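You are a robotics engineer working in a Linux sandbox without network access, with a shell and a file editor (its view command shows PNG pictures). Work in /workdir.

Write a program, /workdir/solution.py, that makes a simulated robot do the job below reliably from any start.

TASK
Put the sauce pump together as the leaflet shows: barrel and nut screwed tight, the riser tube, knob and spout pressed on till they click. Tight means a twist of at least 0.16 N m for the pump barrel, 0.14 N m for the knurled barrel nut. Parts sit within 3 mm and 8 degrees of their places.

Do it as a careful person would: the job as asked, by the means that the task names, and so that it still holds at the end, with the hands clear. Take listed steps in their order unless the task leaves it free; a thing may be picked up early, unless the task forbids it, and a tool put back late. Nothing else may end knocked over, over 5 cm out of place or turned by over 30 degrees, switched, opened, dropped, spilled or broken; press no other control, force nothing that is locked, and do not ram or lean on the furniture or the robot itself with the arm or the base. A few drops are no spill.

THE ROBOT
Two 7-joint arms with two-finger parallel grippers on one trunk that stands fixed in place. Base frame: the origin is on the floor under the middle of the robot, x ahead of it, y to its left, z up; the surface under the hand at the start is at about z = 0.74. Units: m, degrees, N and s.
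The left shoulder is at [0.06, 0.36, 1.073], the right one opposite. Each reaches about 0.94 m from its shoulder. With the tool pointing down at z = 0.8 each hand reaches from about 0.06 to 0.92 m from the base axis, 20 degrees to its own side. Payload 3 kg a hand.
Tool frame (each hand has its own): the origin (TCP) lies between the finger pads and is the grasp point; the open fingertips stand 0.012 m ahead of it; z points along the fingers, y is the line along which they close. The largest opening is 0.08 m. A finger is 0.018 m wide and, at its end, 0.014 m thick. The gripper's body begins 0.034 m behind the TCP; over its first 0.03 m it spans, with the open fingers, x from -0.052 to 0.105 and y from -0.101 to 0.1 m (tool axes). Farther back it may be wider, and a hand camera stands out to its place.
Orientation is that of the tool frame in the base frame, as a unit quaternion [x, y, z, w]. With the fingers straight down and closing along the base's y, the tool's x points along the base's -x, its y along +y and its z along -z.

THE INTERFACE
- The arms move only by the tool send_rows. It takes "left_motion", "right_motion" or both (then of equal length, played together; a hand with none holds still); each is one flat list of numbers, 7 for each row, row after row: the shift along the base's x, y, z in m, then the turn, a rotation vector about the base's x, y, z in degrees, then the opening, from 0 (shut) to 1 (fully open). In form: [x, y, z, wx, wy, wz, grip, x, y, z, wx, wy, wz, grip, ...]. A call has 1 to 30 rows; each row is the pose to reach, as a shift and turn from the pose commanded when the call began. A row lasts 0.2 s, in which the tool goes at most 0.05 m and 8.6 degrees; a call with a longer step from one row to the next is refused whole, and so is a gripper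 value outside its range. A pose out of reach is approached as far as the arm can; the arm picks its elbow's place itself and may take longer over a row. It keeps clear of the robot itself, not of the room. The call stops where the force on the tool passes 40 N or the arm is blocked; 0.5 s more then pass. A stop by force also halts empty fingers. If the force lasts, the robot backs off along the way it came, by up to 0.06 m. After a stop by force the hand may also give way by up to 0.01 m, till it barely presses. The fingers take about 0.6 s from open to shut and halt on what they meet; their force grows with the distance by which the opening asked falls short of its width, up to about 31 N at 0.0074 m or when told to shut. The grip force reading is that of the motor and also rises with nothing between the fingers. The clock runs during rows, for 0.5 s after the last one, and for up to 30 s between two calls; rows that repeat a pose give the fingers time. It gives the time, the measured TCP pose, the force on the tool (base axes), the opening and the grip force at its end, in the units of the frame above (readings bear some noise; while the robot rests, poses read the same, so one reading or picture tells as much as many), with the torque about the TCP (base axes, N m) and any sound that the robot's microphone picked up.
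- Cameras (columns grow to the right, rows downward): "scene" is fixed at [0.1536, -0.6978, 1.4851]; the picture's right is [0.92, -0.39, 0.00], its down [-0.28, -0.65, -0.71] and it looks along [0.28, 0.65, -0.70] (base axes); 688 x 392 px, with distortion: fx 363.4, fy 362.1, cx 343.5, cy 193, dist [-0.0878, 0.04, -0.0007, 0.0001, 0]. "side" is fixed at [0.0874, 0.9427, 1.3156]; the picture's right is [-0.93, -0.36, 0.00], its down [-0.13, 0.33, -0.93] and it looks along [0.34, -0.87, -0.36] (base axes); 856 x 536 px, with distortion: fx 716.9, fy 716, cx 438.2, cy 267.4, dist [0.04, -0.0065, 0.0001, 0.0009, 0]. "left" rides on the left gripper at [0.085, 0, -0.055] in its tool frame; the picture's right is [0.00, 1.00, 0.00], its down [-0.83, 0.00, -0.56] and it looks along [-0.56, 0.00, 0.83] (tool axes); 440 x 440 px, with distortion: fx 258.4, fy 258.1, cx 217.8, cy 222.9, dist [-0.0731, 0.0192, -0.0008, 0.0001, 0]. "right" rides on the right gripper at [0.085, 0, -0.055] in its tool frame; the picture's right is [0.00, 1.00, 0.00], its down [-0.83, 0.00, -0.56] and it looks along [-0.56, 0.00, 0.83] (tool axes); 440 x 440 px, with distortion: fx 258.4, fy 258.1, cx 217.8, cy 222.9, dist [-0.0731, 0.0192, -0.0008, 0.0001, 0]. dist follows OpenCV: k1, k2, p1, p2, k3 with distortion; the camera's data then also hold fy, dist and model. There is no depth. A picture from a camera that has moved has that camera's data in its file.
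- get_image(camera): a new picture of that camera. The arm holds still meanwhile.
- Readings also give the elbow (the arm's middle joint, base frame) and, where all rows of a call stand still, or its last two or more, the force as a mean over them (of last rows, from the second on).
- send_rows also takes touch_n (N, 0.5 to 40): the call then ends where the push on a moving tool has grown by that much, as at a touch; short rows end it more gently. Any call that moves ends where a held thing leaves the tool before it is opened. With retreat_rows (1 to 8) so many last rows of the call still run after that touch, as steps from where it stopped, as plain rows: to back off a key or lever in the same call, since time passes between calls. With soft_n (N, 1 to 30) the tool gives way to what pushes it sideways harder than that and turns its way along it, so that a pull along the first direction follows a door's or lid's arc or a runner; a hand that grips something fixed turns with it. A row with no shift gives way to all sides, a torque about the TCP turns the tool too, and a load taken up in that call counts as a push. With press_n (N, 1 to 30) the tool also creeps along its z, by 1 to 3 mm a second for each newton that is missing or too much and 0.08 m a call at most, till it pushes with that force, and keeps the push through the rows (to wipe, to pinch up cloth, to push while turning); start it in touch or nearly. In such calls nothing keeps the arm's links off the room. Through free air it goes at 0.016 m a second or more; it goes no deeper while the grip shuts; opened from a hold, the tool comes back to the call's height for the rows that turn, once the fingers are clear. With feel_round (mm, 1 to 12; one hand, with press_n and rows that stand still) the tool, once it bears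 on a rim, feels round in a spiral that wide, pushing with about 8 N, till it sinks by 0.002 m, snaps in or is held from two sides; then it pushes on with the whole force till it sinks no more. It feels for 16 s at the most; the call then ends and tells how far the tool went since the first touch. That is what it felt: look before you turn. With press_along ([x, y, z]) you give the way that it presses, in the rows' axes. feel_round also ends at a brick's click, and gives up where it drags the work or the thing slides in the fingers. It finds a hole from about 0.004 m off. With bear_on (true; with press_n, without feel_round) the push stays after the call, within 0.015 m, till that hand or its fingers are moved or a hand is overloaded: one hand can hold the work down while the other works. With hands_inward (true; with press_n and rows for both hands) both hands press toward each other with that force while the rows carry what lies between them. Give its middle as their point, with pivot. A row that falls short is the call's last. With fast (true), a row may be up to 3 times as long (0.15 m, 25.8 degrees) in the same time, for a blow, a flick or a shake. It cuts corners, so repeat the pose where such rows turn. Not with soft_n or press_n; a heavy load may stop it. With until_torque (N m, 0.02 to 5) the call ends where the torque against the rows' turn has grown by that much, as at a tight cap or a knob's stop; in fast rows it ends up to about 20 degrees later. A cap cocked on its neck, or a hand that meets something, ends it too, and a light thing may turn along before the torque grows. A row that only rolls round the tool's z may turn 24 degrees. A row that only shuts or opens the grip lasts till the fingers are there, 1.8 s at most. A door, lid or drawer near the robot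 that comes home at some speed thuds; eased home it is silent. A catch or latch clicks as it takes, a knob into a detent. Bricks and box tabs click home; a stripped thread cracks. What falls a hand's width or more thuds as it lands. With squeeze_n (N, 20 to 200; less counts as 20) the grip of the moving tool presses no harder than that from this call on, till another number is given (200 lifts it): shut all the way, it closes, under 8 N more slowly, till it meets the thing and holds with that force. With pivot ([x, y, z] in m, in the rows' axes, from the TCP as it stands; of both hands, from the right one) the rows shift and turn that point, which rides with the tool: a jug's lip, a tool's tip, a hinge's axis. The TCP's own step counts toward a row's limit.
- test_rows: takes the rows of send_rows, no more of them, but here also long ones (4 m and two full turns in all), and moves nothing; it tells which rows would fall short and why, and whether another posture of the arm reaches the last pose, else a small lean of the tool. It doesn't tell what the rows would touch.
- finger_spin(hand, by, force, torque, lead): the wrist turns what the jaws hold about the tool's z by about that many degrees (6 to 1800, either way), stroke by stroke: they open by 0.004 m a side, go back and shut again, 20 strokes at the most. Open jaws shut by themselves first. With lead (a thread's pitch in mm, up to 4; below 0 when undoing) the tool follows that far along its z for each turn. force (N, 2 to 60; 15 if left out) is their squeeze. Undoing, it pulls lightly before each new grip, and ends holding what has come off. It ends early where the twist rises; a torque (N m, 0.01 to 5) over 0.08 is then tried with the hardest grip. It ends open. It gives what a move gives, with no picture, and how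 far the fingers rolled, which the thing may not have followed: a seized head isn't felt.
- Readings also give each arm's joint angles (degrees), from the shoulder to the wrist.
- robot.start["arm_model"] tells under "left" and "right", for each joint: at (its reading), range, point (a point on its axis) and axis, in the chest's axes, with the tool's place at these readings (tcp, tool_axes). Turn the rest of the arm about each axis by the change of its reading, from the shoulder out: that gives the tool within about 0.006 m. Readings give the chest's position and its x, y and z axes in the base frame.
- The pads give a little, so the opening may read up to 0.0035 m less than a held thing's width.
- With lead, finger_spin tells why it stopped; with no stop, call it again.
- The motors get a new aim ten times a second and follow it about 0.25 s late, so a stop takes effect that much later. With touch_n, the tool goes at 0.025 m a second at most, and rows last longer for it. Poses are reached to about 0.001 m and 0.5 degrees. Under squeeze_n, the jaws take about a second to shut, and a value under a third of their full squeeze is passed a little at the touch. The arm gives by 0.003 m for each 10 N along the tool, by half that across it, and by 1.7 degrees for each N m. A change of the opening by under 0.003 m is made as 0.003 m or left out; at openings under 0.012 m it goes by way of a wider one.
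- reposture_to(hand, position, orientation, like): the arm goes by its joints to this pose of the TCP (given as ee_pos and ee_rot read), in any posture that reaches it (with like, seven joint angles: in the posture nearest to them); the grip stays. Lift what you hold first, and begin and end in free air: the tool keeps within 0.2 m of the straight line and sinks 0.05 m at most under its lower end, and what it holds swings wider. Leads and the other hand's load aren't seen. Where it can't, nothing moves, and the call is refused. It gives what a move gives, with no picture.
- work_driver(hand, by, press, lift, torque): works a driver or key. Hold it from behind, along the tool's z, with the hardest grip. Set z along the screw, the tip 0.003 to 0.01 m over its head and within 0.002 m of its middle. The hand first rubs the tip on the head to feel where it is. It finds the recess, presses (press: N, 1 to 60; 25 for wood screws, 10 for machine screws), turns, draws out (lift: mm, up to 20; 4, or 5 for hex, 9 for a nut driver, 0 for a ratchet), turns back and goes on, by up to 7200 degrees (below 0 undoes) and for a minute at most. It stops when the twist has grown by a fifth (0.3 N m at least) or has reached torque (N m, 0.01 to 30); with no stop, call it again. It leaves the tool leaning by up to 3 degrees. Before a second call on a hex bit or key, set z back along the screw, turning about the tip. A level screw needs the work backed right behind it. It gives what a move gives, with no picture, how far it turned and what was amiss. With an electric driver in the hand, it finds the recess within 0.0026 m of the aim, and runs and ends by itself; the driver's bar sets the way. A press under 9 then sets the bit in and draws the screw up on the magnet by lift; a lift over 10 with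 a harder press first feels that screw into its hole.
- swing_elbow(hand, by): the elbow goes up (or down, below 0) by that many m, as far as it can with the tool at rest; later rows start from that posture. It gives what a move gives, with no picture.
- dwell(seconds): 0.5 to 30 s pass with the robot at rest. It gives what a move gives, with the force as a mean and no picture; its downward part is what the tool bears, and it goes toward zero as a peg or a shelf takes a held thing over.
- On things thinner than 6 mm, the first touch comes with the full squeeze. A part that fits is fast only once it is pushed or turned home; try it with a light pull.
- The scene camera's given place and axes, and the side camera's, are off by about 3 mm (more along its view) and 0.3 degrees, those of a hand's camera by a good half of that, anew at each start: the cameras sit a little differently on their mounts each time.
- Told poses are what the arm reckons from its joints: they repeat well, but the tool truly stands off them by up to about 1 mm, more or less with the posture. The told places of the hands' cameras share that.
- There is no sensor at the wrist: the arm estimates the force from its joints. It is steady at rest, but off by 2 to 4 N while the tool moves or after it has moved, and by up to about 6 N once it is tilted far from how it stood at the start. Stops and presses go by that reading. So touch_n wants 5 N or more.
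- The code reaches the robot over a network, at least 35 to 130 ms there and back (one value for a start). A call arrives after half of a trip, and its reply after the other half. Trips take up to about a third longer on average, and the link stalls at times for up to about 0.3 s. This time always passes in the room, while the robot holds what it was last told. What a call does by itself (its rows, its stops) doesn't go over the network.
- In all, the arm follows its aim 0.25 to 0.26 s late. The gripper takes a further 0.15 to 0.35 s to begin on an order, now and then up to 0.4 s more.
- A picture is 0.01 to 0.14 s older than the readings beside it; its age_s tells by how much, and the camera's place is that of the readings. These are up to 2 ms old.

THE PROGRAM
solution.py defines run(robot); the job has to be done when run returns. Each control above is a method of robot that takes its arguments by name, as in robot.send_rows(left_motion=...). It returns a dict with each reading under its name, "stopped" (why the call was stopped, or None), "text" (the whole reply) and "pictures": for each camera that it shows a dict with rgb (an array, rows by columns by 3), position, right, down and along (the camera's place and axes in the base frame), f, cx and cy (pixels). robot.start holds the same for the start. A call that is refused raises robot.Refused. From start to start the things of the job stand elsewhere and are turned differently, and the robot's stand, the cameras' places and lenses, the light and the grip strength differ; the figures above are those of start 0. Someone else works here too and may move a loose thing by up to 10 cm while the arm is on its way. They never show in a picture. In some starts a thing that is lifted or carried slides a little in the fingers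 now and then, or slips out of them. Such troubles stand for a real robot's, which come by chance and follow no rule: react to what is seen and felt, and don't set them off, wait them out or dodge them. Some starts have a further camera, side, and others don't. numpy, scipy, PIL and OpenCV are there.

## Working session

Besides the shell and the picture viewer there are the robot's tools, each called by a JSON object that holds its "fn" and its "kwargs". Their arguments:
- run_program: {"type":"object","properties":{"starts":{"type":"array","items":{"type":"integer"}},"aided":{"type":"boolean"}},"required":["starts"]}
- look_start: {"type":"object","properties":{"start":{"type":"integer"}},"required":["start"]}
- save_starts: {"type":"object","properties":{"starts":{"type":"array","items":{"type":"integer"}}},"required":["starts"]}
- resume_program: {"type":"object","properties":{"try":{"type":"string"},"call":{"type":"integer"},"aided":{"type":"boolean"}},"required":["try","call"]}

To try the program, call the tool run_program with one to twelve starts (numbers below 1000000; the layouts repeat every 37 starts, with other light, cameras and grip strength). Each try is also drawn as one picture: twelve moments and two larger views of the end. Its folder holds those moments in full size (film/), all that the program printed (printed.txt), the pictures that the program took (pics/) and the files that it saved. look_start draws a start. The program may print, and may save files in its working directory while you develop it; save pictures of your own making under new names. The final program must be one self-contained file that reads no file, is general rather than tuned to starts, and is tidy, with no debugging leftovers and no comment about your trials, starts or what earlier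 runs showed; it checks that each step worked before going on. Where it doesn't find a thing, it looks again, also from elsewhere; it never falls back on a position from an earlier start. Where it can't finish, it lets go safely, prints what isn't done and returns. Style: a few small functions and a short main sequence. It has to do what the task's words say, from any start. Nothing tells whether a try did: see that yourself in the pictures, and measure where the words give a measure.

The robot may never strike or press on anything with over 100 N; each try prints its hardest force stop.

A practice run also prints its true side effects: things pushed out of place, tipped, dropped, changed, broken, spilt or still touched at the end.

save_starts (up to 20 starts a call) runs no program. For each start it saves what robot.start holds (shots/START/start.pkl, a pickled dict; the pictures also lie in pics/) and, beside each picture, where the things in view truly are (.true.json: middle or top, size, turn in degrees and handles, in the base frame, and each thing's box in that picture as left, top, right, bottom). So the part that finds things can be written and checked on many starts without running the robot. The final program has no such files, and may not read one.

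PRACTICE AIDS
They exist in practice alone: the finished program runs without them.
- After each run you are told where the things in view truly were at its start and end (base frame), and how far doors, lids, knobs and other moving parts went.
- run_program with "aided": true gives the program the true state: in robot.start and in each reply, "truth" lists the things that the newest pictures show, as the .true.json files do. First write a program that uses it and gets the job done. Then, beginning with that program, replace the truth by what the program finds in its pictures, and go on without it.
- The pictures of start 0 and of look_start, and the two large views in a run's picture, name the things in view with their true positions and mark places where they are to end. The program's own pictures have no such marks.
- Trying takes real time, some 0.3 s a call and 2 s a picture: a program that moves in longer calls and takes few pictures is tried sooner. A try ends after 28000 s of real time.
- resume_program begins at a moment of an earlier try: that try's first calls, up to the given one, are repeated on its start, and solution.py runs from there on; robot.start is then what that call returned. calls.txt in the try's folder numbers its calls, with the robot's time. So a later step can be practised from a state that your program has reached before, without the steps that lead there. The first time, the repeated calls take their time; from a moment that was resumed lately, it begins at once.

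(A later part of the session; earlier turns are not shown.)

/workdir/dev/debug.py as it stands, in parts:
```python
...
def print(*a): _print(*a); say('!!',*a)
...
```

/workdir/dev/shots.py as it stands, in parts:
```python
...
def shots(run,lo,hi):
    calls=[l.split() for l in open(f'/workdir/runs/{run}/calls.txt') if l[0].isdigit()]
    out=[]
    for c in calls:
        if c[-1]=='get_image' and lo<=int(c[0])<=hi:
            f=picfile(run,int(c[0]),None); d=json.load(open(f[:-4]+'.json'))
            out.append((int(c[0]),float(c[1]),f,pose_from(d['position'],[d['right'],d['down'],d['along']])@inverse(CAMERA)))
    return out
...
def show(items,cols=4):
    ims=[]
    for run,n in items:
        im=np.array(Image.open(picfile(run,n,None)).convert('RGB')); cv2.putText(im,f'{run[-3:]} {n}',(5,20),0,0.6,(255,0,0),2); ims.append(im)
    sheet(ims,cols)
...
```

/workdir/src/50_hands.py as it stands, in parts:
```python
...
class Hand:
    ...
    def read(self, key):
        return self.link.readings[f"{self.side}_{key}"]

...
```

```bash
cd /workdir; cat src/60_grasps.py src/70_steps.py src/90_main.py
```

```text
# ---------------------------------------------------------------- choosing grasps
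# A handle is a round stretch of a part that the jaws can close on (or open into). The tool may spin round it, be pitched
# from along it to across it, stand back from it, and roll to pinch it by its faces. Only a final grasp, from the part's
# top end, can set it in; the others serve to hand it over or to get it out of a tight spot.

Handle = collections.namedtuple("Handle", "frame width pitches backs spins inside rolls cost", defaults=(None, None, (0,), 0))
Grasp = collections.namedtuple("Grasp", "pose frame width ready shut final cost")
ALONG, ACROSS = (0, 15, -15), (90, -90, 72, -72, 108, -108)
ANYHOW = (*ALONG, 30, -30, 42, -42, 54, -54, *ACROSS, 150, -150, 180)
STANDOFF = 0.04


def up_by(millimetres, y=0):
    return shift(0, y * MM, millimetres * MM)


def along_shank(heights, width, backs, frame=np.eye(4)):
    """Handles for taking a long part across, the first being the best."""
    return [Handle(frame @ up_by(z), width, ACROSS, backs, cost=0.4 * index) for index, z in enumerate(heights)]


HANDLES = {
    "large ball": [Handle(up_by(11), 22, (0,), (8,))],
    "small ball": [Handle(up_by(8), 16, (0,), (8,))],
    "seal": [Handle(up_by(7), 3, (0,), (12,), inside=(0, 7))],
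    "barrel": [Handle(up_by(81), 40, ALONG, (7.5,)), *along_shank((35, 20, 50), 40, (0, 4))],
    "riser": [Handle(up_by(112), 22, ALONG, (0,)), *along_shank((55, 42, 30, 63, 18, 93, 105), 22, (1, 4, 7.5)),
              Handle(up_by(77.75), 3.5, (90,), (23.3,), rolls=(90, -90), cost=9)],
    "lid": [Handle(up_by(8, -29), 70.5, (0,), (8,), (90, 270), (60, 80))],
    "spring": [Handle(up_by(44), 31.5, ALONG, (6,)), *along_shank((15, 27), 31.5, (0, 4))],
    "plunger": [Handle(up_by(85), 13.6, ALONG, (3,)), *along_shank((45, 30, 60, 80), 13.6, (2, 5, 8))],
    "nut": [Handle(up_by(9), 49.6, ANYHOW, (7, 9, 11))],
    "yellow collar": [Handle(up_by(6), 29.4, ANYHOW, (8.5, 10.5, 12.5))],
    "green collar": [Handle(up_by(6), 29.4, ANYHOW, (8.5, 10.5, 12.5))],
    "knob": [Handle(up_by(9), 37.5, ANYHOW, (8, 10))],
    "spout": [Handle(up_by(18), 23.6, ALONG, (7, 9), (0, 180, 12, -12, 168, 192)),
              *along_shank((50, 40, 30), 11.2, (4, 6.5, 9), SPOUT_PIPE),
              Handle(up_by(4), 23.6, ACROSS, (3, 7), (90, 270, 70, 250, 110, 290), cost=4),
              Handle(up_by(4), 23.6, (180, 160, -160, 140, -140), (6, 8), cost=3)],
}


def grasps_of(name, pose):
    """All grasps of a part that lies in that pose, in the part's frame."""
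    for handle in HANDLES[name]:
        spins = handle.spins or np.degrees(np.arctan2(*(pose @ handle.frame)[2, 1::-1])) + np.arange(0, 360, 15)
        openings = [handle.inside] if handle.inside else [(handle.width + room, 0) for room in (16, 7)]
        for spin, pitch, roll in itertools.product(spins, handle.pitches, handle.rolls):
            frame, final = handle.frame @ turn(z=spin), abs(pitch) < 60
            tool, cost = frame @ turn(y=-pitch) @ DOWN @ turn(z=roll), handle.cost + (abs(pitch) / 10 if final else 7 + abs(abs(pitch) - 90) / 40)
            for back, (ready, shut) in itertools.product(handle.backs, openings):
                tight = (back - handle.backs[0]) / 3 + 1.5 * (ready < openings[0][0])
                yield Grasp(tool @ up_by(-back), frame, handle.width * MM, ready * MM, shut * MM, final, cost + tight)


def loose_opening(grasp):
    """The opening that lets the part go."""
    return grasp.ready if grasp.shut else grasp.width + 6 * MM


def standing_off(tool, distance=STANDOFF):
    return tool @ shift(z=-distance)


def cheapest(options, count, extra=lambda *option: 0):
    """The cheapest of the options (cost, hand, tool pose, ...), leaving out those much like a cheaper one.
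    An extra cost is worked out only for those that come into question."""
    queue, taken = sorted((option[0], index, False) for index, option in enumerate(options)), []
    while queue and queue[0][0] < np.inf and len(taken) < count:
        cost, index, complete = heapq.heappop(queue)
        hand, tool, *rest = options[index][1:]
        if any(hand is other and apart(tool, like) < 8 * MM and turn_between(tool, like) < 12 for other, like in taken):
            continue
        if complete:
            taken.append((hand, tool))
            yield hand, tool, *rest
        else:
            heapq.heappush(queue, (cost + extra(hand, tool, *rest), index, True))


def setting_in(name, place, hold):
    """The tool's pose at the end of setting a part in, before any turning."""
    tool = shift(z=THREAD_LENGTH * (name in SCREWED)) @ place @ inverse(hold)
    return shift(z=max(0, place[2, 3] + (PLACES[name].lowest - PLACES[name].z) * MM - tool[2, 3])) @ tool


def hovering(scene, name, tool, hold):
    """That pose raised till the part is just over its mate."""
    return shift(z=top_of(*mate_of(scene, name)) + 12 * MM - (tool @ hold)[2, 3]) @ tool


def setting_cost(hand, name, grasp, hold, tool):
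    """A cost for the gripper's nearness to the assembly at that pose, and for the arm's effort."""
    room = crowding(tool, max(loose_opening(grasp), grasp.width), hand.scene.bodies(name))
    return room + hand.effort(hovering(hand.scene, name, tool, hold), tool) / 2 if room < np.inf else room


def settings(hand, name, grasp, hold):
    """The ways to set the part in, the easiest first: the hand, the tool's pose and the part's turn about its own axis."""
    options = []
    for spin in [turn(z=spin) for spin in range(0, 1 if name in KEYED else 360, 15)]:
        tool = setting_in(name, hand.scene.place(name) @ spin, hold)
        options.append((hand.strain(tool), hand, tool, spin))
    return cheapest(options, 12, lambda _, tool, spin: setting_cost(hand, name, grasp, hold, tool))


def keyed_cost(hand, name, grasp):
    """What a grasp will cost when a part that goes in only one way round is set in."""
    if name not in KEYED or not grasp.final:
        return 0
    tool = setting_in(name, hand.scene.place(name), inverse(grasp.pose))
    return hand.strain(tool) + setting_cost(hand, name, grasp, inverse(grasp.pose), tool)


def meetings(giver, name, held, hold):
    """The giver's poses and the taker's grasps for handing a part over, the easiest first."""
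    taker, giving, options = giver.other, [(PALM + fingers(held.ready), np.eye(4))], []
    for grasp in grasps_of(name, hold):
        taken = hold @ grasp.pose
        cost = grasp.cost + crowding(taken, grasp.ready, giving) if grasp.cost < 2.3 else np.inf
        cost += keyed_cost(taker, name, grasp) if cost < np.inf else 0
        for slew, spin in itertools.product((0, 30, -30), range(0, 360, 20)) if cost < np.inf else ():
            toward = carry(turn(z=slew), (0, -giver.sign, 0))
            pose = turn(*toward * spin) @ swing(UP - taken[:3, 2], toward)
            if max(pose[2, 2], (pose @ taken)[2, 2]) < 0.1:
                lowest = min(carry(tool, PALM_SKIN[::10])[:, 2].min() for tool in (pose, pose @ taken))
                pose = shift(0.58, 0, giver.scene.level() - min(lowest, -0.08)) @ pose
                askew = sum(abs(tool[0, 2] - 0.15) for tool in (pose, pose @ taken))
                options.append((cost + giver.strain(pose) + taker.strain(pose @ taken) + 2 * askew, taker, pose @ taken, pose, grasp))
    for _, tool, pose, grasp in cheapest(options, 30):
        if giver.effort(pose, standing_off(pose, 0.08)) + taker.effort(standing_off(tool, 0.1), tool) < np.inf:
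            yield pose, grasp


def choose_pick(cell, name):
    """The hand, tool pose and grasp for picking a part up; if possible so that it can then be set in or handed over."""
    scene, options, makeshifts = cell.scene, [], []
    found, bodies = above_table(SHAPES[name], scene.poses[name]), scene.bodies(name)
    for pose in [found] + [found @ about(middle_of(SHAPES[name]), DOWN)] * (name in ALIKE_AT_BOTH_ENDS):
        for grasp in grasps_of(name, pose):
            tool = pose @ grasp.pose
            if tool[2, 2] < -0.64:
                options += [(grasp.cost + hand.strain(tool) + 4 * (hand is not cell.nearer(tool[:3, 3])), hand, tool, grasp) for hand in cell.hands]
    for hand, tool, grasp in cheapest(options, 150, lambda hand, tool, grasp: crowding(tool, grasp.ready, bodies) + min(keyed_cost(hand, name, grasp), 8)):
        if crowding(standing_off(tool), grasp.ready, bodies) + hand.effort(standing_off(tool), tool, shift(z=0.1) @ tool) < np.inf:
            if any((settings if grasp.final else meetings)(hand, name, grasp, inverse(grasp.pose))):
                return hand, tool, grasp
            makeshifts.append((hand, tool, grasp))
    if not makeshifts:
        raise Trouble(f"there is no way to grasp the {name}")
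    return makeshifts[0]


def strokes_ahead(stroke):
    """The poses that try out a stroke: from standing off, and twice forth and back."""
    return standing_off(stroke[0]), *(stroke[::3] + stroke[::-3]) * 2


def choose_stroke(cell, name, opening):
    """A hand and the tool poses of a long and easy stroke that turns a screwed part clockwise."""
    place, bodies, options = shift(z=THREAD_LENGTH / 2) @ cell.scene.place(name), cell.scene.bodies(name), []
    grips = [up_by(91) @ DOWN] if name == "barrel" else [up_by(15) @ turn(y=pitch) @ DOWN @ up_by(-6) for pitch in (44, -44)]
    for hand, grip in itertools.product(cell.hands, grips):
        tools = [place @ turn(z=-STROKE_STEP * index) @ grip for index in range(360 // STROKE_STEP)]
        costs = [crowding(tool, opening, bodies) + hand.strain(tool) for tool in tools]
        for count, first in itertools.product((36, 24, 18, 12), range(0, len(tools), 3)):
            arc = np.arange(first, first + count) % len(tools)
            stroke = [shift(z=-THREAD_PITCH * step / len(tools)) @ tools[index] for step, index in enumerate(arc)]
            options.append((np.take(costs, arc).mean() + 60 / count, hand, stroke[0], stroke))
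    for hand, _, stroke in cheapest(options, 1, lambda hand, _, stroke: hand.effort(*strokes_ahead(stroke))):
        return hand, stroke
    raise Trouble(f"there is no way to turn the {name}")


# ---------------------------------------------------------------- handling parts

def take(hand, name, tool, grasp):
    """Goes in from standing off, and grips."""
    hand.settle(standing_off(tool, 0.025))
    left = hand.creep(tool)
    if left < 2.5 * MM:
        if name == "seal":
            hand.creep(standing_off(tool, -5 * MM), step=0.8 * MM)
        hand.jaws(grasp.shut)
        if hand.grips() and abs(hand.read("gripper_width") - grasp.width) < 3 * MM:
            hand.part, hand.grasp = name, grasp
            hand.hold = shift(*(inverse(hand.pose) @ tool)[:3, 3] * (1, 0, 1)) @ inverse(grasp.pose)
            return
    width = hand.read("gripper_width")
    hand.jaws(grasp.ready)
    hand.creep(standing_off(tool))
    raise Trouble(f"the {hand.side} hand missed the {name}: {left / MM:.0f} mm short, {width / MM:.0f} mm open")


def measure_hold(hand, picture):
    """Fits the held part to a picture of the hand's own camera, first as if it had slid or swung a little, then also
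    as if it had gone far; gives how far it has: endless if it isn't seen. The fingers hide the balls and the seal."""
    if hand.part in (*BALLS, "seal"):
        return 0
    pose, skin, slack = hand.pose @ hand.hold, part_skin(hand.part), leeway(1.5, 1.5, 2, 4) * (1, 0.1, 1, 0.05, 1, 1)
    slides = [shift(x * MM, 0, z * MM) for x, z in ((0, 0), (5, 0), (-5, 0), (0, 5), (0, -5), (0, 10))]
    near = [hand.pose @ motion @ hand.hold for motion in [*slides, turn(y=5), turn(y=-5)]]
    near += spun(pose, hand.grasp.frame, (-24, -12, 12, 24)) * (hand.part == "spout")
    far = [hand.pose @ motion @ hand.hold for motion in [*map(up_by, range(15, 40, 5)), *(turn(y=y) for y in range(-45, 46, 10))]]
    for guesses, enough in ((near, 0.33), (near + far, 0.2)):
        fitted, share = best_fit(SHAPES[hand.part], guesses, [picture], slack, reaches=COARSE[2:], pivot=hand.grasp.frame, favour=1.2)
        if share > enough:
            hand.hold = inverse(hand.pose) @ fitted
            return np.linalg.norm(carry(fitted, skin) - carry(pose, skin), axis=1).max()
    return np.inf


def let_down(hand, depth):
    """Lowers the held part till it rests, and lets go."""
    hand.creep(shift(z=-depth) @ hand.aim)
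    hand.scene.poses[hand.part] = hand.pose @ hand.hold
    hand.release(hand.grasp.ready)
    hand.move(shift(z=0.05) @ hand.aim)


def pick(cell, name):
    """Finds a part and lifts it; gives the hand that holds it."""
    scene, pictures = cell.scene, locate(cell, name)
    scene.doubts[name] += 1
    hand, tool, grasp = choose_pick(cell, name)
    if name == "lid":
        study(cell, hand)
    hand.opening = grasp.ready
    cell.use(hand).travel(standing_off(tool), tool)
    before, picture = scene.poses[name], hand.look()
    pose = scene.refine(name, before, [*pictures, picture])[0]
    correction = carry(pose @ inverse(before), tool[:3, 3]) - tool[:3, 3]
    if scene.refine(name, pose, [picture])[1] < GLIMPSED or np.linalg.norm(correction) > 5 * MM:
        raise Trouble(f"the {name} is not where it was")
    take(hand, name, shift(*correction) @ tool, grasp)
    del scene.poses[name], scene.doubts[name]
    hand.move(shift(z=0.05) @ hand.aim, step=0.01)
    if measure_hold(hand, hand.look()) > 20 * MM:
        let_down(hand, 0.05)
        raise Trouble(f"the {name} does not lie in the fingers as it should")
    return hand


def meet(cell, giver):
    """Holds the part out where the other hand can reach it; gives that hand's grasp."""
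    for pose, grasp in meetings(cell.use(giver), giver.part, giver.grasp, giver.hold):
        if giver.arrives(pose, standing_off(pose, 0.08)):
            return grasp
    name = giver.part
    put_down(cell, giver)
    raise Trouble(f"the {name} can't be handed over as it is held")


def hand_over(cell, giver):
    """Passes the part to the other hand, which takes it from its top end."""
    name, taker = giver.part, giver.other
    grasp = meet(cell, giver)
    measure_hold(giver, giver.look())
    held = giver.pose @ giver.hold
    taker.opening = grasp.ready
    taker.travel(standing_off(held @ grasp.pose, 0.1), held @ grasp.pose)
    taker.move(standing_off(held @ grasp.pose))
    seen = fit(SHAPES[name], held, [taker.look()], leeway(1.5, 1.5, 1, 1), giver.bodies()[:1], COARSE[2:])[0]
    try:
        take(taker, name, seen @ grasp.pose, grasp)
    except Trouble:
        taker.move(standing_off(taker.aim, 0.06))
        raise
    giver.release(giver.grasp.ready)
    giver.move(standing_off(giver.aim, 0.08))
    measure_hold(cell.use(taker), taker.look())
    return taker


def put_down(cell, hand):
    """Stands or lays what the hand holds on the freest spot of its board."""
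    scene, skin = cell.scene, cell.use(hand).skin()
    axis = (DOWN @ hand.hold @ hand.grasp.frame)[:3, 2]
    level = swing(axis, axis * (1, 1, 0) if abs(axis[2]) < 0.5 else axis * UP) @ DOWN
    level[2, 3] = 13 * MM - carry(level, skin)[:, 2].min()
    spots = carry(scene.poses[list(BOARDS)[hand.sign < 0]], list(itertools.product(np.linspace(-0.09, 0.06, 6), np.linspace(-0.06, 0.06, 5), [0])))
    taken = cKDTree(np.vstack([carry(pose, skin_of(solids, 10 * MM)) for solids, pose in scene.screens()]))
    tool = max((shift(*spot) @ turn(z=hand.easy_yaw(spot) + roll) @ level for spot in spots for roll in (0, 45, -45, 90, -90)),
               key=lambda tool: taken.query(carry(tool, skin[::3]))[0].min())
    hand.travel(shift(z=0.03) @ tool, tool)
    let_down(hand, 0.05)


def lower(hand, name, goal):
    """Lowers the part to the goal, feeling for the way in where it lands on a rim; tells whether it got there."""
    beyond, near = 0 if PLACES[name].lowest else 5 * MM, (6 if name in PRESSED else 3.5) * MM
    for feeling in (True, False):
        left = hand.creep(shift(z=goal[2, 3] - beyond - hand.aim[2, 3]) @ hand.aim) - beyond
        if left > near and feeling:
            hand.follow([hand.aim] * 3, press_n=10, feel_round=3, press_along=[0, 0, -1])
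        if hand.pose[2, 3] - goal[2, 3] < near:
            return not beyond or left > -4 * MM
    return False


def press(hand, clicks):
    """Pushes the held part down till one more click has been heard; tells whether it has."""
    rest = hand.read("contact_force")[2]
    for _ in range(12):
        if hand.link.clicks > clicks or hand.read("contact_force")[2] > rest + 31:
            break
        hand.follow([shift(z=-1.2 * MM) @ hand.aim] * 2)
    hand.follow([shift(z=hand.pose[2, 3] - hand.aim[2, 3]) @ hand.aim] * 2)
    return hand.link.clicks > clicks


def set_in(cell, hand):
    """Carries the held part to the assembly, sets it in and lets go."""
    scene, name, clicks = cell.scene, hand.part, cell.link.clicks
    for _, tool, spin in settings(cell.use(hand), name, hand.grasp, hand.hold):
        if hand.arrives(hovering(scene, name, tool, hand.hold), tool):
            break
    else:
        put_down(cell, hand)
        raise Trouble(f"the {name} can't be set in as it is held")
    picture = hand.look()
    measure_hold(hand, picture)
    if name != "lid" and not measure_block(scene, [picture], [(SHAPES[name], hand.pose @ hand.hold)]):
        raise Trouble("the block is not where it was")
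    goal = setting_in(name, scene.place(name) @ spin, hand.hold)
    above = hovering(scene, name, goal, hand.hold)
    hand.settle(above)
    if not lower(hand, name, goal) or name in PRESSED and not press(hand, clicks):
        height = hand.pose[2, 3] - goal[2, 3]
        hand.creep(shift(z=above[2, 3] - hand.aim[2, 3]) @ hand.aim)
        raise Trouble(f"the {name} did not go home; it stayed {height / MM:.0f} mm above its place")
    hand.release(loose_opening(hand.grasp))
    scene.poses[name], scene.wound[name] = scene.place(name), 0
    hand.move(shift(z=0.03) @ hand.aim, step=0.015)


def push_home(cell, name):
    """Presses on a part that stands loose in its place, with the shut fingertips."""
    scene, hand = cell.scene, cell.active
    top = np.r_[scene.place(name)[:2, 3], top_of(SHAPES[name], scene.place(name)) + 12 * MM]
    tool = min((tool_at(*top, yaw=yaw) for yaw in range(0, 360, 15)), key=lambda tool: hand.strain(tool) + crowding(tool, 0, scene.bodies(name)))
    hand.opening = 0
    hand.travel(standing_off(tool, 0.02))
    hand.creep(shift(z=-4 * MM) @ tool)
    clicked = press(hand, cell.link.clicks)
    hand.move(standing_off(tool, 0.02))
    if not clicked:
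        raise Trouble(f"the {name} did not click")


def turn_once(hand, stroke, degrees, opening, axis):
    """Grips, turns so far along the stroke and comes back open; gives the turn and the twist that the part took at its end.
    The twist shows in the wrist's torque, and in how far the arm springs back as the jaws open."""
    hand.jaws(0)
    gripped = hand.grips()
    if gripped and hand.follow(stroke[1:-2][:round(degrees / STROKE_STEP)], until_torque=0.35):
        hand.follow([about(axis, turn(z=-more)) @ hand.aim for more in (2, 4, 4)])
    loaded, torque = hand.pose, hand.read("wrist_torque")[2]
    hand.jaws(opening)
    twists = torque - hand.read("wrist_torque")[2], rotation_vector(loaded @ inverse(hand.pose))[2] / ARM_GIVE
    reached = np.argmin([turn_between(pose, hand.aim) for pose in stroke])
    hand.follow(lines(hand.aim, stroke[reached]) + stroke[reached::-1])
    return gripped * reached * STROKE_STEP, gripped * np.mean(twists)


def reach_round(cell, name, opening):
    """Brings an open hand round a screwed part; gives the hand and its stroke."""
    hand, stroke = choose_stroke(cell, name, opening)
    cell.use(hand).opening = opening
    hand.travel(*strokes_ahead(stroke))
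    if hand.creep(stroke[0]) > 3 * MM:
        raise Trouble(f"something is in the way at the {name}")
    return hand, stroke


def found_tight(twists):
    """Whether two strokes in a row have met the twist, or the last one far more than that."""
    return min(twists[-2:]) > TIGHT or twists[-1] > 2.5 * TIGHT


def screw(cell, name):
    """Turns a part clockwise till it is tight. Each stroke is centred on the block as it then stands, and short
    at the thread's end, so that it doesn't drag the block round. An arm that drifts toward its limits begins anew."""
    scene, twists, opening = cell.scene, [0], (HANDLES[name][0].width + 13) * MM
    hand, stroke = reach_round(cell, name, opening)
    while not found_tight(twists) and len(twists) < 45:
        if len(twists) > 1 and hand.arm.trace(hand.joints, stroke + stroke[::-1])[1][0] == np.inf:
            hand.move(standing_off(hand.aim))
            hand, stroke = reach_round(cell, name, opening)
        before = scene.place(name)
        if not measure_block(scene, [hand.look()]):
            break
        scene.poses[name] = scene.place(name)
        stroke = [shift(*(scene.place(name) - before)[:2, 3]) @ pose for pose in stroke]
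        hand.move(stroke[0])
        thread_left = max(0, 360 * THREAD_LENGTH / THREAD_PITCH - scene.wound[name]) * (twists[-1] < TIGHT)
        degrees, twist = turn_once(hand, stroke, thread_left + 12, opening, scene.place(name)[:3, 3])
        scene.wound[name] += degrees
        twists.append(twist)
    hand.move(standing_off(hand.aim))
    if not found_tight(twists):
        raise Trouble(f"the {name} did not get tight")


# ---------------------------------------------------------------- the job

def was_over_its_place(scene, name):
    point = scene.last_known(name)
    return point is not None and "block" in scene.poses and np.hypot(*(point - scene.place(name)[:3, 3])[:2]) < 0.03


def bring(cell, name):
    """Gets a part into its place, from wherever it is. One that was let go or lost over the assembly may be there already."""
    scene, hand = cell.scene, next((hand for hand in cell.hands if hand.part), None)
    landed = not hand and was_over_its_place(scene, name)
    if hand or landed or "block" not in scene.poses:
        study(cell, hand.other if hand else cell.active)
    if landed and (scene.wound[name] > 90 or height_in_place(cell, name) is not None):
        scene.poses[name] = scene.place(name)
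    else:
        hand = hand or pick(cell, name)
        set_in(cell, hand if hand.grasp.final else hand_over(cell, hand))


def install(cell, name):
    """Does one step of the leaflet, and tries again where something goes wrong."""
    scene, clicks = cell.scene, cell.link.clicks
    for attempt in range(TRIES):
        try:
            if attempt:
                cell.stand_back()
            bring(cell, name)
            if name in SCREWED:
                screw(cell, name)
            if name in PRESSED and cell.link.clicks == clicks:
                push_home(cell, name)
            height = height_in_place(cell, name)
            if height is not None and abs(height) < 3 * MM:
                scene.mounted[name] = inverse(scene.poses["block"]) @ scene.place(name)
                scene.poses.pop(name, None)
                return
            raise Trouble(f"the {name} is not seen in its place")
        except Trouble as trouble:
            print(f"Trying again: {trouble}.")
            cell.active.failures.append(cell.active.aim)
    raise Trouble(f"the {name} is not in its place after {TRIES} tries")


def clear_away(cell):
    for hand in sorted(cell.hands, key=lambda hand: bool(hand.part)):
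        try:
            if hand.part:
                put_down(cell, hand)
            hand.park()
        except Trouble as trouble:
            print(f"While clearing away: {trouble}.")


def run(robot):
    cell = Cell(robot)
    try:
        survey(cell)
        for name in PLACES:
            install(cell, name)
        print("The pump is assembled.")
    except Trouble as trouble:
        print(f"Stopped: {trouble}. Not done:", ", ".join(name for name in PLACES if name not in cell.scene.mounted))
    clear_away(cell)
```

```bash
cd /workdir; cat src/55_looking.py; sed -n 180,240p runs/056_start263/calls.txt; cat runs/056_start263/printed.txt; cat dev/ev.py | head -60
```

```text
# ---------------------------------------------------------------- finding things

# The share of a part's edges that has to show. In the assembly, more is asked of parts whose edges lie close to those of others.
GLIMPSED, RECOGNISED, CERTAIN = 0.18, 0.25, 0.4
IN_PLACE = collections.defaultdict(lambda: 0.3, {**dict.fromkeys((*BALLS, "spring"), 0.2), **dict.fromkeys(("seal", "plunger", "green collar"), 0.38)})
CLOSE, NEAR, WIDE = 0.035, 0.13, 0.33


class Cell:
    """The two hands and the scene before them."""

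    def __init__(self, robot):
        self.link, self.scene = Link(robot), Scene()
        self.hands = [Hand(self.link, self.scene, side) for side in HANDS]
        self.hands[0].other, self.hands[1].other = self.hands[::-1]
        self.active = self.hands[0]

    def use(self, hand):
        hand.other.park()
        self.active = hand
        return hand

    def stand_back(self):
        for hand in sorted(self.hands, key=lambda hand: bool(hand.part)):
            hand.park()

    def nearer(self, point):
        """The hand on the point's side of the gap between the boards."""
        return self.hands[int(point[1] < np.mean([self.scene.poses[board][1, 3] for board in BOARDS]))]

    def observer(self, point):
        hand = self.nearer(point)
        return self.use(hand.other if hand.part else hand)


def look_round(hand, centre, roll=0):
    return list(hand.views(centre, np.add((110, 20, -70, -140), roll), 0.25, 0.06))


def find_boards(cell):
    """Looks over the table till both boards show; gives each hand's pictures."""
    pictures = [[], []]
    for x, y in ((0.42, 0.25), (0.32, 0.33), (0.55, 0.2)):
        for hand, own in zip(cell.hands, pictures):
            hand.travel(tool_at(x, y * hand.sign - 0.05, 1.12))
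            own.append(hand.look())
        slabs = blue_slabs(sum(pictures, []))
        if len(slabs) == len(BOARDS):
            cell.scene.poses.update(zip(BOARDS, slabs), table=slabs[0], wall=slabs[0])
            return pictures
    raise Trouble("the boards are not to be seen")


def survey(cell):
    """Calibrates the hand cameras and finds the boards, the leaflet and all parts that show."""
    scene, pictures = cell.scene, find_boards(cell)
    for hand, board, own in zip(cell.hands, BOARDS, pictures):
        own += look_round(cell.use(hand), scene.poses[board][:3, 3])
        hand.calibrate(own)
        scene.poses[board] = fit(SHAPES[board][:1], scene.poses[board], own, leeway(10, 0.01, 0.01, 3), reaches=COARSE)[0]
    scene.poses["table"] = scene.poses["barrel board"]
    leaflet, share = find_leaflet(pictures[0][:-2] + pictures[1][:-2], [([Box(*SLAB)], scene.poses[board]) for board in BOARDS])
    if share > 0.25:
        scene.poses["leaflet"] = leaflet
    for (board, names), own in zip(BOARDS.items(), pictures):
        for name in names:
            spot(scene, name, own, scene.poses[board][:3, 3])


def spot(scene, name, pictures, centre, span=WIDE):
    pose, share = scene.find(name, pictures, centre, span)
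    if share > GLIMPSED:
        scene.poses[name] = pose
    return share > GLIMPSED


def inspect(cell, name, roll=0):
    """Looks at a thing from close by; gives the pictures if it is about where it was thought to be. A doubtful find
    is searched round again, and has to be certain once a hand has twice gone for the thing in vain."""
    scene, centre = cell.scene, middle_of(cell.scene.solids(name))
    middle = carry(scene.poses[name], centre)
    views = cell.observer(middle).views(middle, wrapped(np.add((-50, 50, 0, 100, -100, 140, -140), roll)), 0.07, screens=scene.parts(name))
    pictures = list(itertools.islice(views, 2))
    pose, share = scene.find(name, pictures, middle, CLOSE)
    if GLIMPSED < share < CERTAIN:
        scene.poses[name] = pose
        pose, share = scene.find(name, pictures, carry(pose, centre), CLOSE)
    if share > (CERTAIN if scene.doubts[name] > 1 else RECOGNISED):
        scene.poses[name] = pose
        return pictures
    scene.decoys[name].append(middle)


def missing(scene, name, pictures):
    """Whether pictures that should show a part don't."""
    solids, screens = scene.solids(name), scene.screens(name)
    shown = [picture for picture in pictures if len(picture.edges_of(solids, scene.poses[name], screens)) > 20]
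    return len(shown) > 2 and scene.refine(name, scene.poses[name], shown)[1] < GLIMPSED


def search(cell, name, centre, span, roll):
    """Looks round the centre for a thing, and for others that are no longer where they were; gives close pictures if it is there."""
    scene, around = cell.scene, look_round(cell.observer(centre), centre, roll / 4)
    moved = [part for part in PLACES if part != name and part in scene.poses and missing(scene, part, around)]
    for part in moved:
        scene.traces[part] = under(scene.poses.pop(part))
    found = spot(scene, name, around, centre, span)
    for part in moved:
        spot(scene, part, around, centre)
    return found and inspect(cell, name, roll)


def locate(cell, name):
    """Finds a thing where it was, else round there, else anywhere on the table; gives close pictures of it."""
    scene = cell.scene
    pictures = name in scene.poses and inspect(cell, name)
    boards = [under(scene.poses[board]) for board in sorted(BOARDS, key=lambda board: name not in BOARDS[board])]
    elsewhere = [np.mean(boards, 0) + (x, y, 0) for x, y in itertools.product((-0.12, 0.12), (0, 0.4, -0.4))]
    areas = [(scene.last_known(name), WIDE), (scene.traces.get(name), NEAR), *((centre, WIDE) for centre in boards + elsewhere)]
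    for (centre, span), roll in zip([area for area in areas if area[0] is not None], itertools.cycle((0, 80, -80))):
        pictures = pictures or search(cell, name, centre, span, roll)
    if not pictures:
        scene.decoys[name], scene.doubts[name] = [], 0
        raise Trouble(f"the {name} is not to be found")
    return pictures


def mate_of(scene, name):
    """The solids and pose of what a part goes onto."""
    mate = PLACES[name].mate
    return SHAPES[mate], scene.poses["block"] @ scene.mounted.get(mate, np.eye(4))


def measure_block(scene, pictures, held=()):
    """Fits the assembly to close pictures; tells whether it is about where it was."""
    guesses, screens = spun(scene.poses["block"], np.eye(4), (0, -3, 3, -6, 6, -10, -15, -20)), [*held, *scene.screens("block")]
    pose, share = best_fit(scene.solids("block"), guesses, pictures, leeway(2, 0.3, 0.01, 1), screens, COARSE[2:], favour=1.1)
    if share > RECOGNISED and apart(pose, scene.poses["block"]) < 8 * MM:
        scene.poses["block"] = pose
        return True
    return False


def study(cell, hand):
    """Measures the assembly with an empty hand, and looks for it if it has gone."""
    scene = cell.scene
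    if "block" in scene.poses:
        top = np.r_[carry(scene.poses["block"], (0, -SOCKET_GAP * MM / 2, 0))[:2], top_of(scene.solids("block"), scene.poses["block"])]
        if measure_block(scene, list(cell.use(hand).views(top, (50, -50), 0.05, -0.02))):
            return
    locate(cell, "block")


def height_in_place(cell, name):
    """How far above its place the part is seen in the assembly, or None if it isn't."""
    scene = cell.scene
    top = np.r_[scene.place(name)[:2, 3], top_of(SHAPES[name], scene.place(name))]
    for picture in cell.active.views(top, (0, 90, -90), 0.06, -0.07 if name in SUNK else 0):
        measure_block(scene, [picture], [(SHAPES[name], scene.place(name))])
        guesses = [shift(z=lift) @ scene.place(name) for lift in np.linspace(0, THREAD_LENGTH, 3 if name in SCREWED else 1)]
        pose, share = best_fit(SHAPES[name], guesses, [picture], leeway(0.7, 1, 0.01, 1), scene.screens(name))
        offset = (pose - scene.place(name))[:3, 3]
        if share > IN_PLACE[name] and np.hypot(*offset[:2]) < 3 * MM:
            return offset[2]
180 442.7 s send_rows
181 443.7 s send_rows
182 446.5 s send_rows
183 447.6 s send_rows
184 449.4 s send_rows
185 449.5 s get_image
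186 451.9 s send_rows
187 454.7 s reposture_to
188 454.8 s get_image
189 458.2 s send_rows
190 459.4 s send_rows
191 459.5 s get_image
192 460.5 s send_rows
193 461.5 s send_rows
194 464.3 s send_rows
195 465.4 s send_rows
196 466.6 s send_rows
197 467.8 s send_rows
198 472.5 s send_rows
199 472.6 s get_image
200 477.1 s send_rows
201 477.2 s get_image
202 479.9 s send_rows
203 480.9 s send_rows
204 484.2 s send_rows
205 485.4 s send_rows
206 486.4 s send_rows
207 487.4 s send_rows
208 488.3 s send_rows
209 489.3 s send_rows
210 490.3 s send_rows
211 491.3 s send_rows
212 492.3 s send_rows
213 493.3 s send_rows
214 494.2 s send_rows
215 495.2 s send_rows
216 496.2 s send_rows
217 497.2 s send_rows
218 498.2 s send_rows
219 501.1 s send_rows
220 504.8 s send_rows
221 508.0 s reposture_to
222 509.5 s send_rows
223 509.6 s get_image
224 514.1 s send_rows
225 514.2 s get_image
226 520.9 s send_rows
227 524.8 s send_rows
228 524.9 s get_image
229 527.8 s send_rows
230 528.8 s send_rows
231 531.5 s send_rows
232 532.7 s send_rows
233 549.9 s send_rows
234 551.1 s send_rows
235 553.7 s send_rows
236 557.4 s send_rows
237 560.7 s reposture_to
238 561.7 s send_rows
239 561.8 s get_image
240 566.3 s send_rows
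Trying again: the riser did not go home; it stayed 4 mm above its place.
Trying again: the riser did not go home; it stayed 9 mm above its place.
Trying again: the riser did not go home; it stayed 8 mm above its place.
Trying again: the riser did not go home; it stayed 9 mm above its place.
Trying again: the riser did not go home; it stayed 10 mm above its place.
Trying again: the riser did not go home; it stayed 10 mm above its place.
Trying again: the riser did not go home; it stayed 12 mm above its place.
Trying again: the block is not where it was.
Stopped: the riser is not in its place after 8 tries. Not done: riser, lid, spring, plunger, nut, yellow collar, green collar, knob, spout
import os,glob,pickle,json,sys
os.environ['OMP_NUM_THREADS']='1'; os.environ['OPENBLAS_NUM_THREADS']='1'
from PIL import Image
exec(compile(''.join(open(f).read() for f in sorted(glob.glob('/workdir/src/*.py'))),'src','exec'))
np.set_printoptions(suppress=True,linewidth=200)
TN={'block':'valve block','large ball':'large valve ball','small ball':'small valve ball','seal':'barrel seal','barrel':'pump barrel','riser':'riser tube','lid':'pump lid','spring':'return spring','plunger':'plunger','nut':'knurled barrel nut','knob':'plunger knob','spout':'sauce spout','yellow collar':'portion collar','green collar':'portion collar'}
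def events(run): return pickle.load(open(f'/workdir/runs/{run}/events.pkl','rb'))
_files={}
def picfile(run,n,side):
    if run not in _files:
        calls=[l.split() for l in open(f'/workdir/runs/{run}/calls.txt') if l[0].isdigit()]
        ns=[int(c[0]) for c in calls if c[-1]=='get_image']
        fs=sorted((f for f in glob.glob(f'/workdir/runs/{run}/pics/*.png') if int(os.path.basename(f).split('_')[0])>0),key=lambda f:int(os.path.basename(f).split('_')[0]))
        _files[run]=dict(zip(ns,fs)) if len(ns)==len(fs) else print('mismatch',len(ns),len(fs))
    return _files[run][n]
def pic(run,tag):
    n,side,width,tool,cam=tag; f=picfile(run,n,side); d=json.load(open(f[:-4]+'.json')); d['rgb']=np.array(Image.open(f).convert('RGB'))
    return Picture(d,cam,[(fingers(width,1.5),tool)])
def scene_of(e):
    s=Scene(); s.poses=dict(e['poses']); s.mounted=dict(e['mounted']); return s
def vs(n,P,truth):
    if P is None: return 'none'
    c=carry(P,middle_of(SHAPES[n])); l=[t for t in truth if t['name']==TN[n]]
    if not l: return f'at {c.round(3)}'
    t=min(l,key=lambda t:np.linalg.norm(c-t['centre']))
    return f"err {((c-t['centre'])*1000).round(1)} tilt {angle(P[:3,2],UP):.1f}/{t['tilt']}"
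def draw(p,bodies,z=1,crop=None,colours=((255,0,0),(0,255,0),(0,128,255))):
    im=cv2.resize(p.image.astype(np.uint8),None,fx=z,fy=z,interpolation=cv2.INTER_CUBIC)
    for k,(solids,pose) in enumerate(bodies):
        for u,v in p.project(p.edges_of(solids,pose)[:,:3]): cv2.circle(im,(int((u+.5)*z),int((v+.5)*z)),1 if z>1 else 0,colours[k%3],-1)
    if crop is not None:
        c,r=crop; u,v=((p.project(np.array(c))+.5)*z).astype(int); r=int(r*z); im=np.pad(im,((r,r),(r,r),(0,0))); u=np.clip(u,0,440*z-1); v=np.clip(v,0,440*z-1); im=im[v:v+2*r,u:u+2*r]
    return im
def sheet(ims,cols,name='/workdir/v.png'):
    ims=ims+[ims[0]*0]*(-len(ims)%cols); Image.fromarray(np.vstack([np.hstack(ims[i:i+cols]) for i in range(0,len(ims),cols)])).save(name)
class FakeRobot:
    """kinematics only"""
    Refused=ValueError
    def __init__(s):
        s.start=pickle.load(open('/workdir/shots/0/start.pkl','rb')); s.r=dict(s.start); s.arms={h:Arm(s.start,h) for h in HANDS}
        s.q={h:np.array([s.start[h+'_joint angles']]) for h in HANDS}; s.cmd={h:s.arms[h].tools(s.q[h])[0] for h in HANDS}; s.log=[]; s.t=0
    def reply(s,h,text=''):
        T=s.cmd[h]; s.r.update({h+'_ee_pos':T[:3,3],h+'_ee_rot':Rotation.from_matrix(T[:3,:3]).as_quat(),h+'_joint angles':s.q[h][0],'stopped':None,'text':text}); return dict(s.r)
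    def send_rows(s,**a):
        h=[h for h in HANDS if h+'_motion' in a][0]; rows=np.reshape(a[h+'_motion'],(-1,7)); T0=s.cmd[h]; s.t+=0.5+0.2*len(rows)
        for r in rows:
            T=shift(*r[:3])@about(T0[:3,3],turn(*r[3:6]))@T0; s.q[h],c=s.arms[h].solve(T,s.q[h])
            if c[0]==np.inf: s.log.append(('awkward',h,s.q[h][0].round(),round(apart(s.arms[h].tools(s.q[h])[0],T)*1000)))
        s.cmd[h]=T; s.r[h+'_gripper_width']=max(rows[-1,6]*OPEN,s.held.get(h,0)); return s.reply(h)
    held={}
    def reposture_to(s,hand,position,orientation,like):
        s.q[hand]=np.array([like]).reshape(1,7); s.cmd[hand]=poses_at([position],[Rotation.from_quat(orientation).as_rotvec()])[0]; s.t+=3; s.log.append(('repo',hand)); return s.reply(hand)
def add_room(s):
    s.poses['table']=s.poses['wall']=s.poses['barrel board']
_scene_of=scene_of
def scene_of(e):
    s=_scene_of(e); add_room(s); return s
def cell_of(e):
    c=Cell(FakeRobot()); c.scene.poses.update(e['poses']); c.scene.mounted.update(e['mounted']); add_room(c.scene)
    return c
```

```bash
cd /workdir; python3 - <<'E'
exec(open('dev/shots.py').read())
run='056_start263'
S=shots(run,170,300)
for s in S: print(s[0],s[1],s[2][-14:],s[3][:3,3].round(4),s[3][:3,2].round(3))
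show([(run,n) for n in (185,188,191,199,201,228,244,261)])
E
```

```text
173 418.4 s/205_left.png [0.8114 0.1317 0.85  ] [-0.004  0.003 -1.   ]
175 423.7 s/207_left.png [0.8117 0.1309 0.8343] [-0.001 -0.002 -1.   ]
179 441.5 s/212_left.png [0.7858 0.1449 0.822 ] [ 0.405 -0.36  -0.841]
185 449.5 s/218_left.png [0.8021 0.1308 0.8381] [ 0.401 -0.363 -0.841]
188 454.8 s/221_left.png [0.5813 0.0003 0.9946] [ 0.001 -0.706 -0.708]
191 459.5 /225_right.png [ 0.5802 -0.0713  1.0314] [-0.     0.714 -0.7  ]
199 472.6 /233_right.png [ 0.5814 -0.0403  1.003 ] [ 0.006  0.713 -0.701]
201 477.2 /235_right.png [ 0.6386 -0.0956  0.924 ] [-0.001 -0.051 -0.999]
223 509.6 s/258_left.png [ 0.6498 -0.0694  0.912 ] [-0.004  0.002 -1.   ]
225 514.2 s/261_left.png [ 0.6198 -0.0742  0.9113] [-0.003 -0.    -1.   ]
228 524.9 /264_right.png [ 0.6313 -0.0996  0.9252] [-0.007  0.003 -1.   ]
239 561.8 s/276_left.png [ 0.6524 -0.0719  0.9116] [ 0.001  0.002 -1.   ]
241 566.4 s/278_left.png [ 0.6222 -0.0758  0.9112] [-0.004  0.003 -1.   ]
244 576.2 /281_right.png [ 0.6332 -0.1045  0.9196] [ 0.003  0.011 -1.   ]
256 614.2 s/295_left.png [ 0.6516 -0.0713  0.9114] [-0.  0. -1.]
258 618.8 s/297_left.png [ 0.6213 -0.0752  0.9119] [ 0.005  0.002 -1.   ]
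261 629.5 /300_right.png [ 0.6244 -0.0982  0.919 ] [ 0.052  0.039 -0.998]
271 664.9 s/311_left.png [ 0.6523 -0.074   0.9116] [ 0.003  0.001 -1.   ]
273 669.5 s/313_left.png [ 0.6216 -0.0782  0.9117] [-0.     0.003 -1.   ]
276 680.2 /316_right.png [ 0.6419 -0.1084  0.9169] [-0.034  0.047 -0.998]
287 716.7 s/328_left.png [ 0.6486 -0.0714  0.9119] [ 0.    -0.001 -1.   ]
289 721.3 s/330_left.png [ 0.6181 -0.0758  0.9115] [ 0.003 -0.004 -1.   ]
293 732.6 /335_right.png [ 0.6264 -0.0934  0.9159] [ 0.088 -0.005 -0.996]
```

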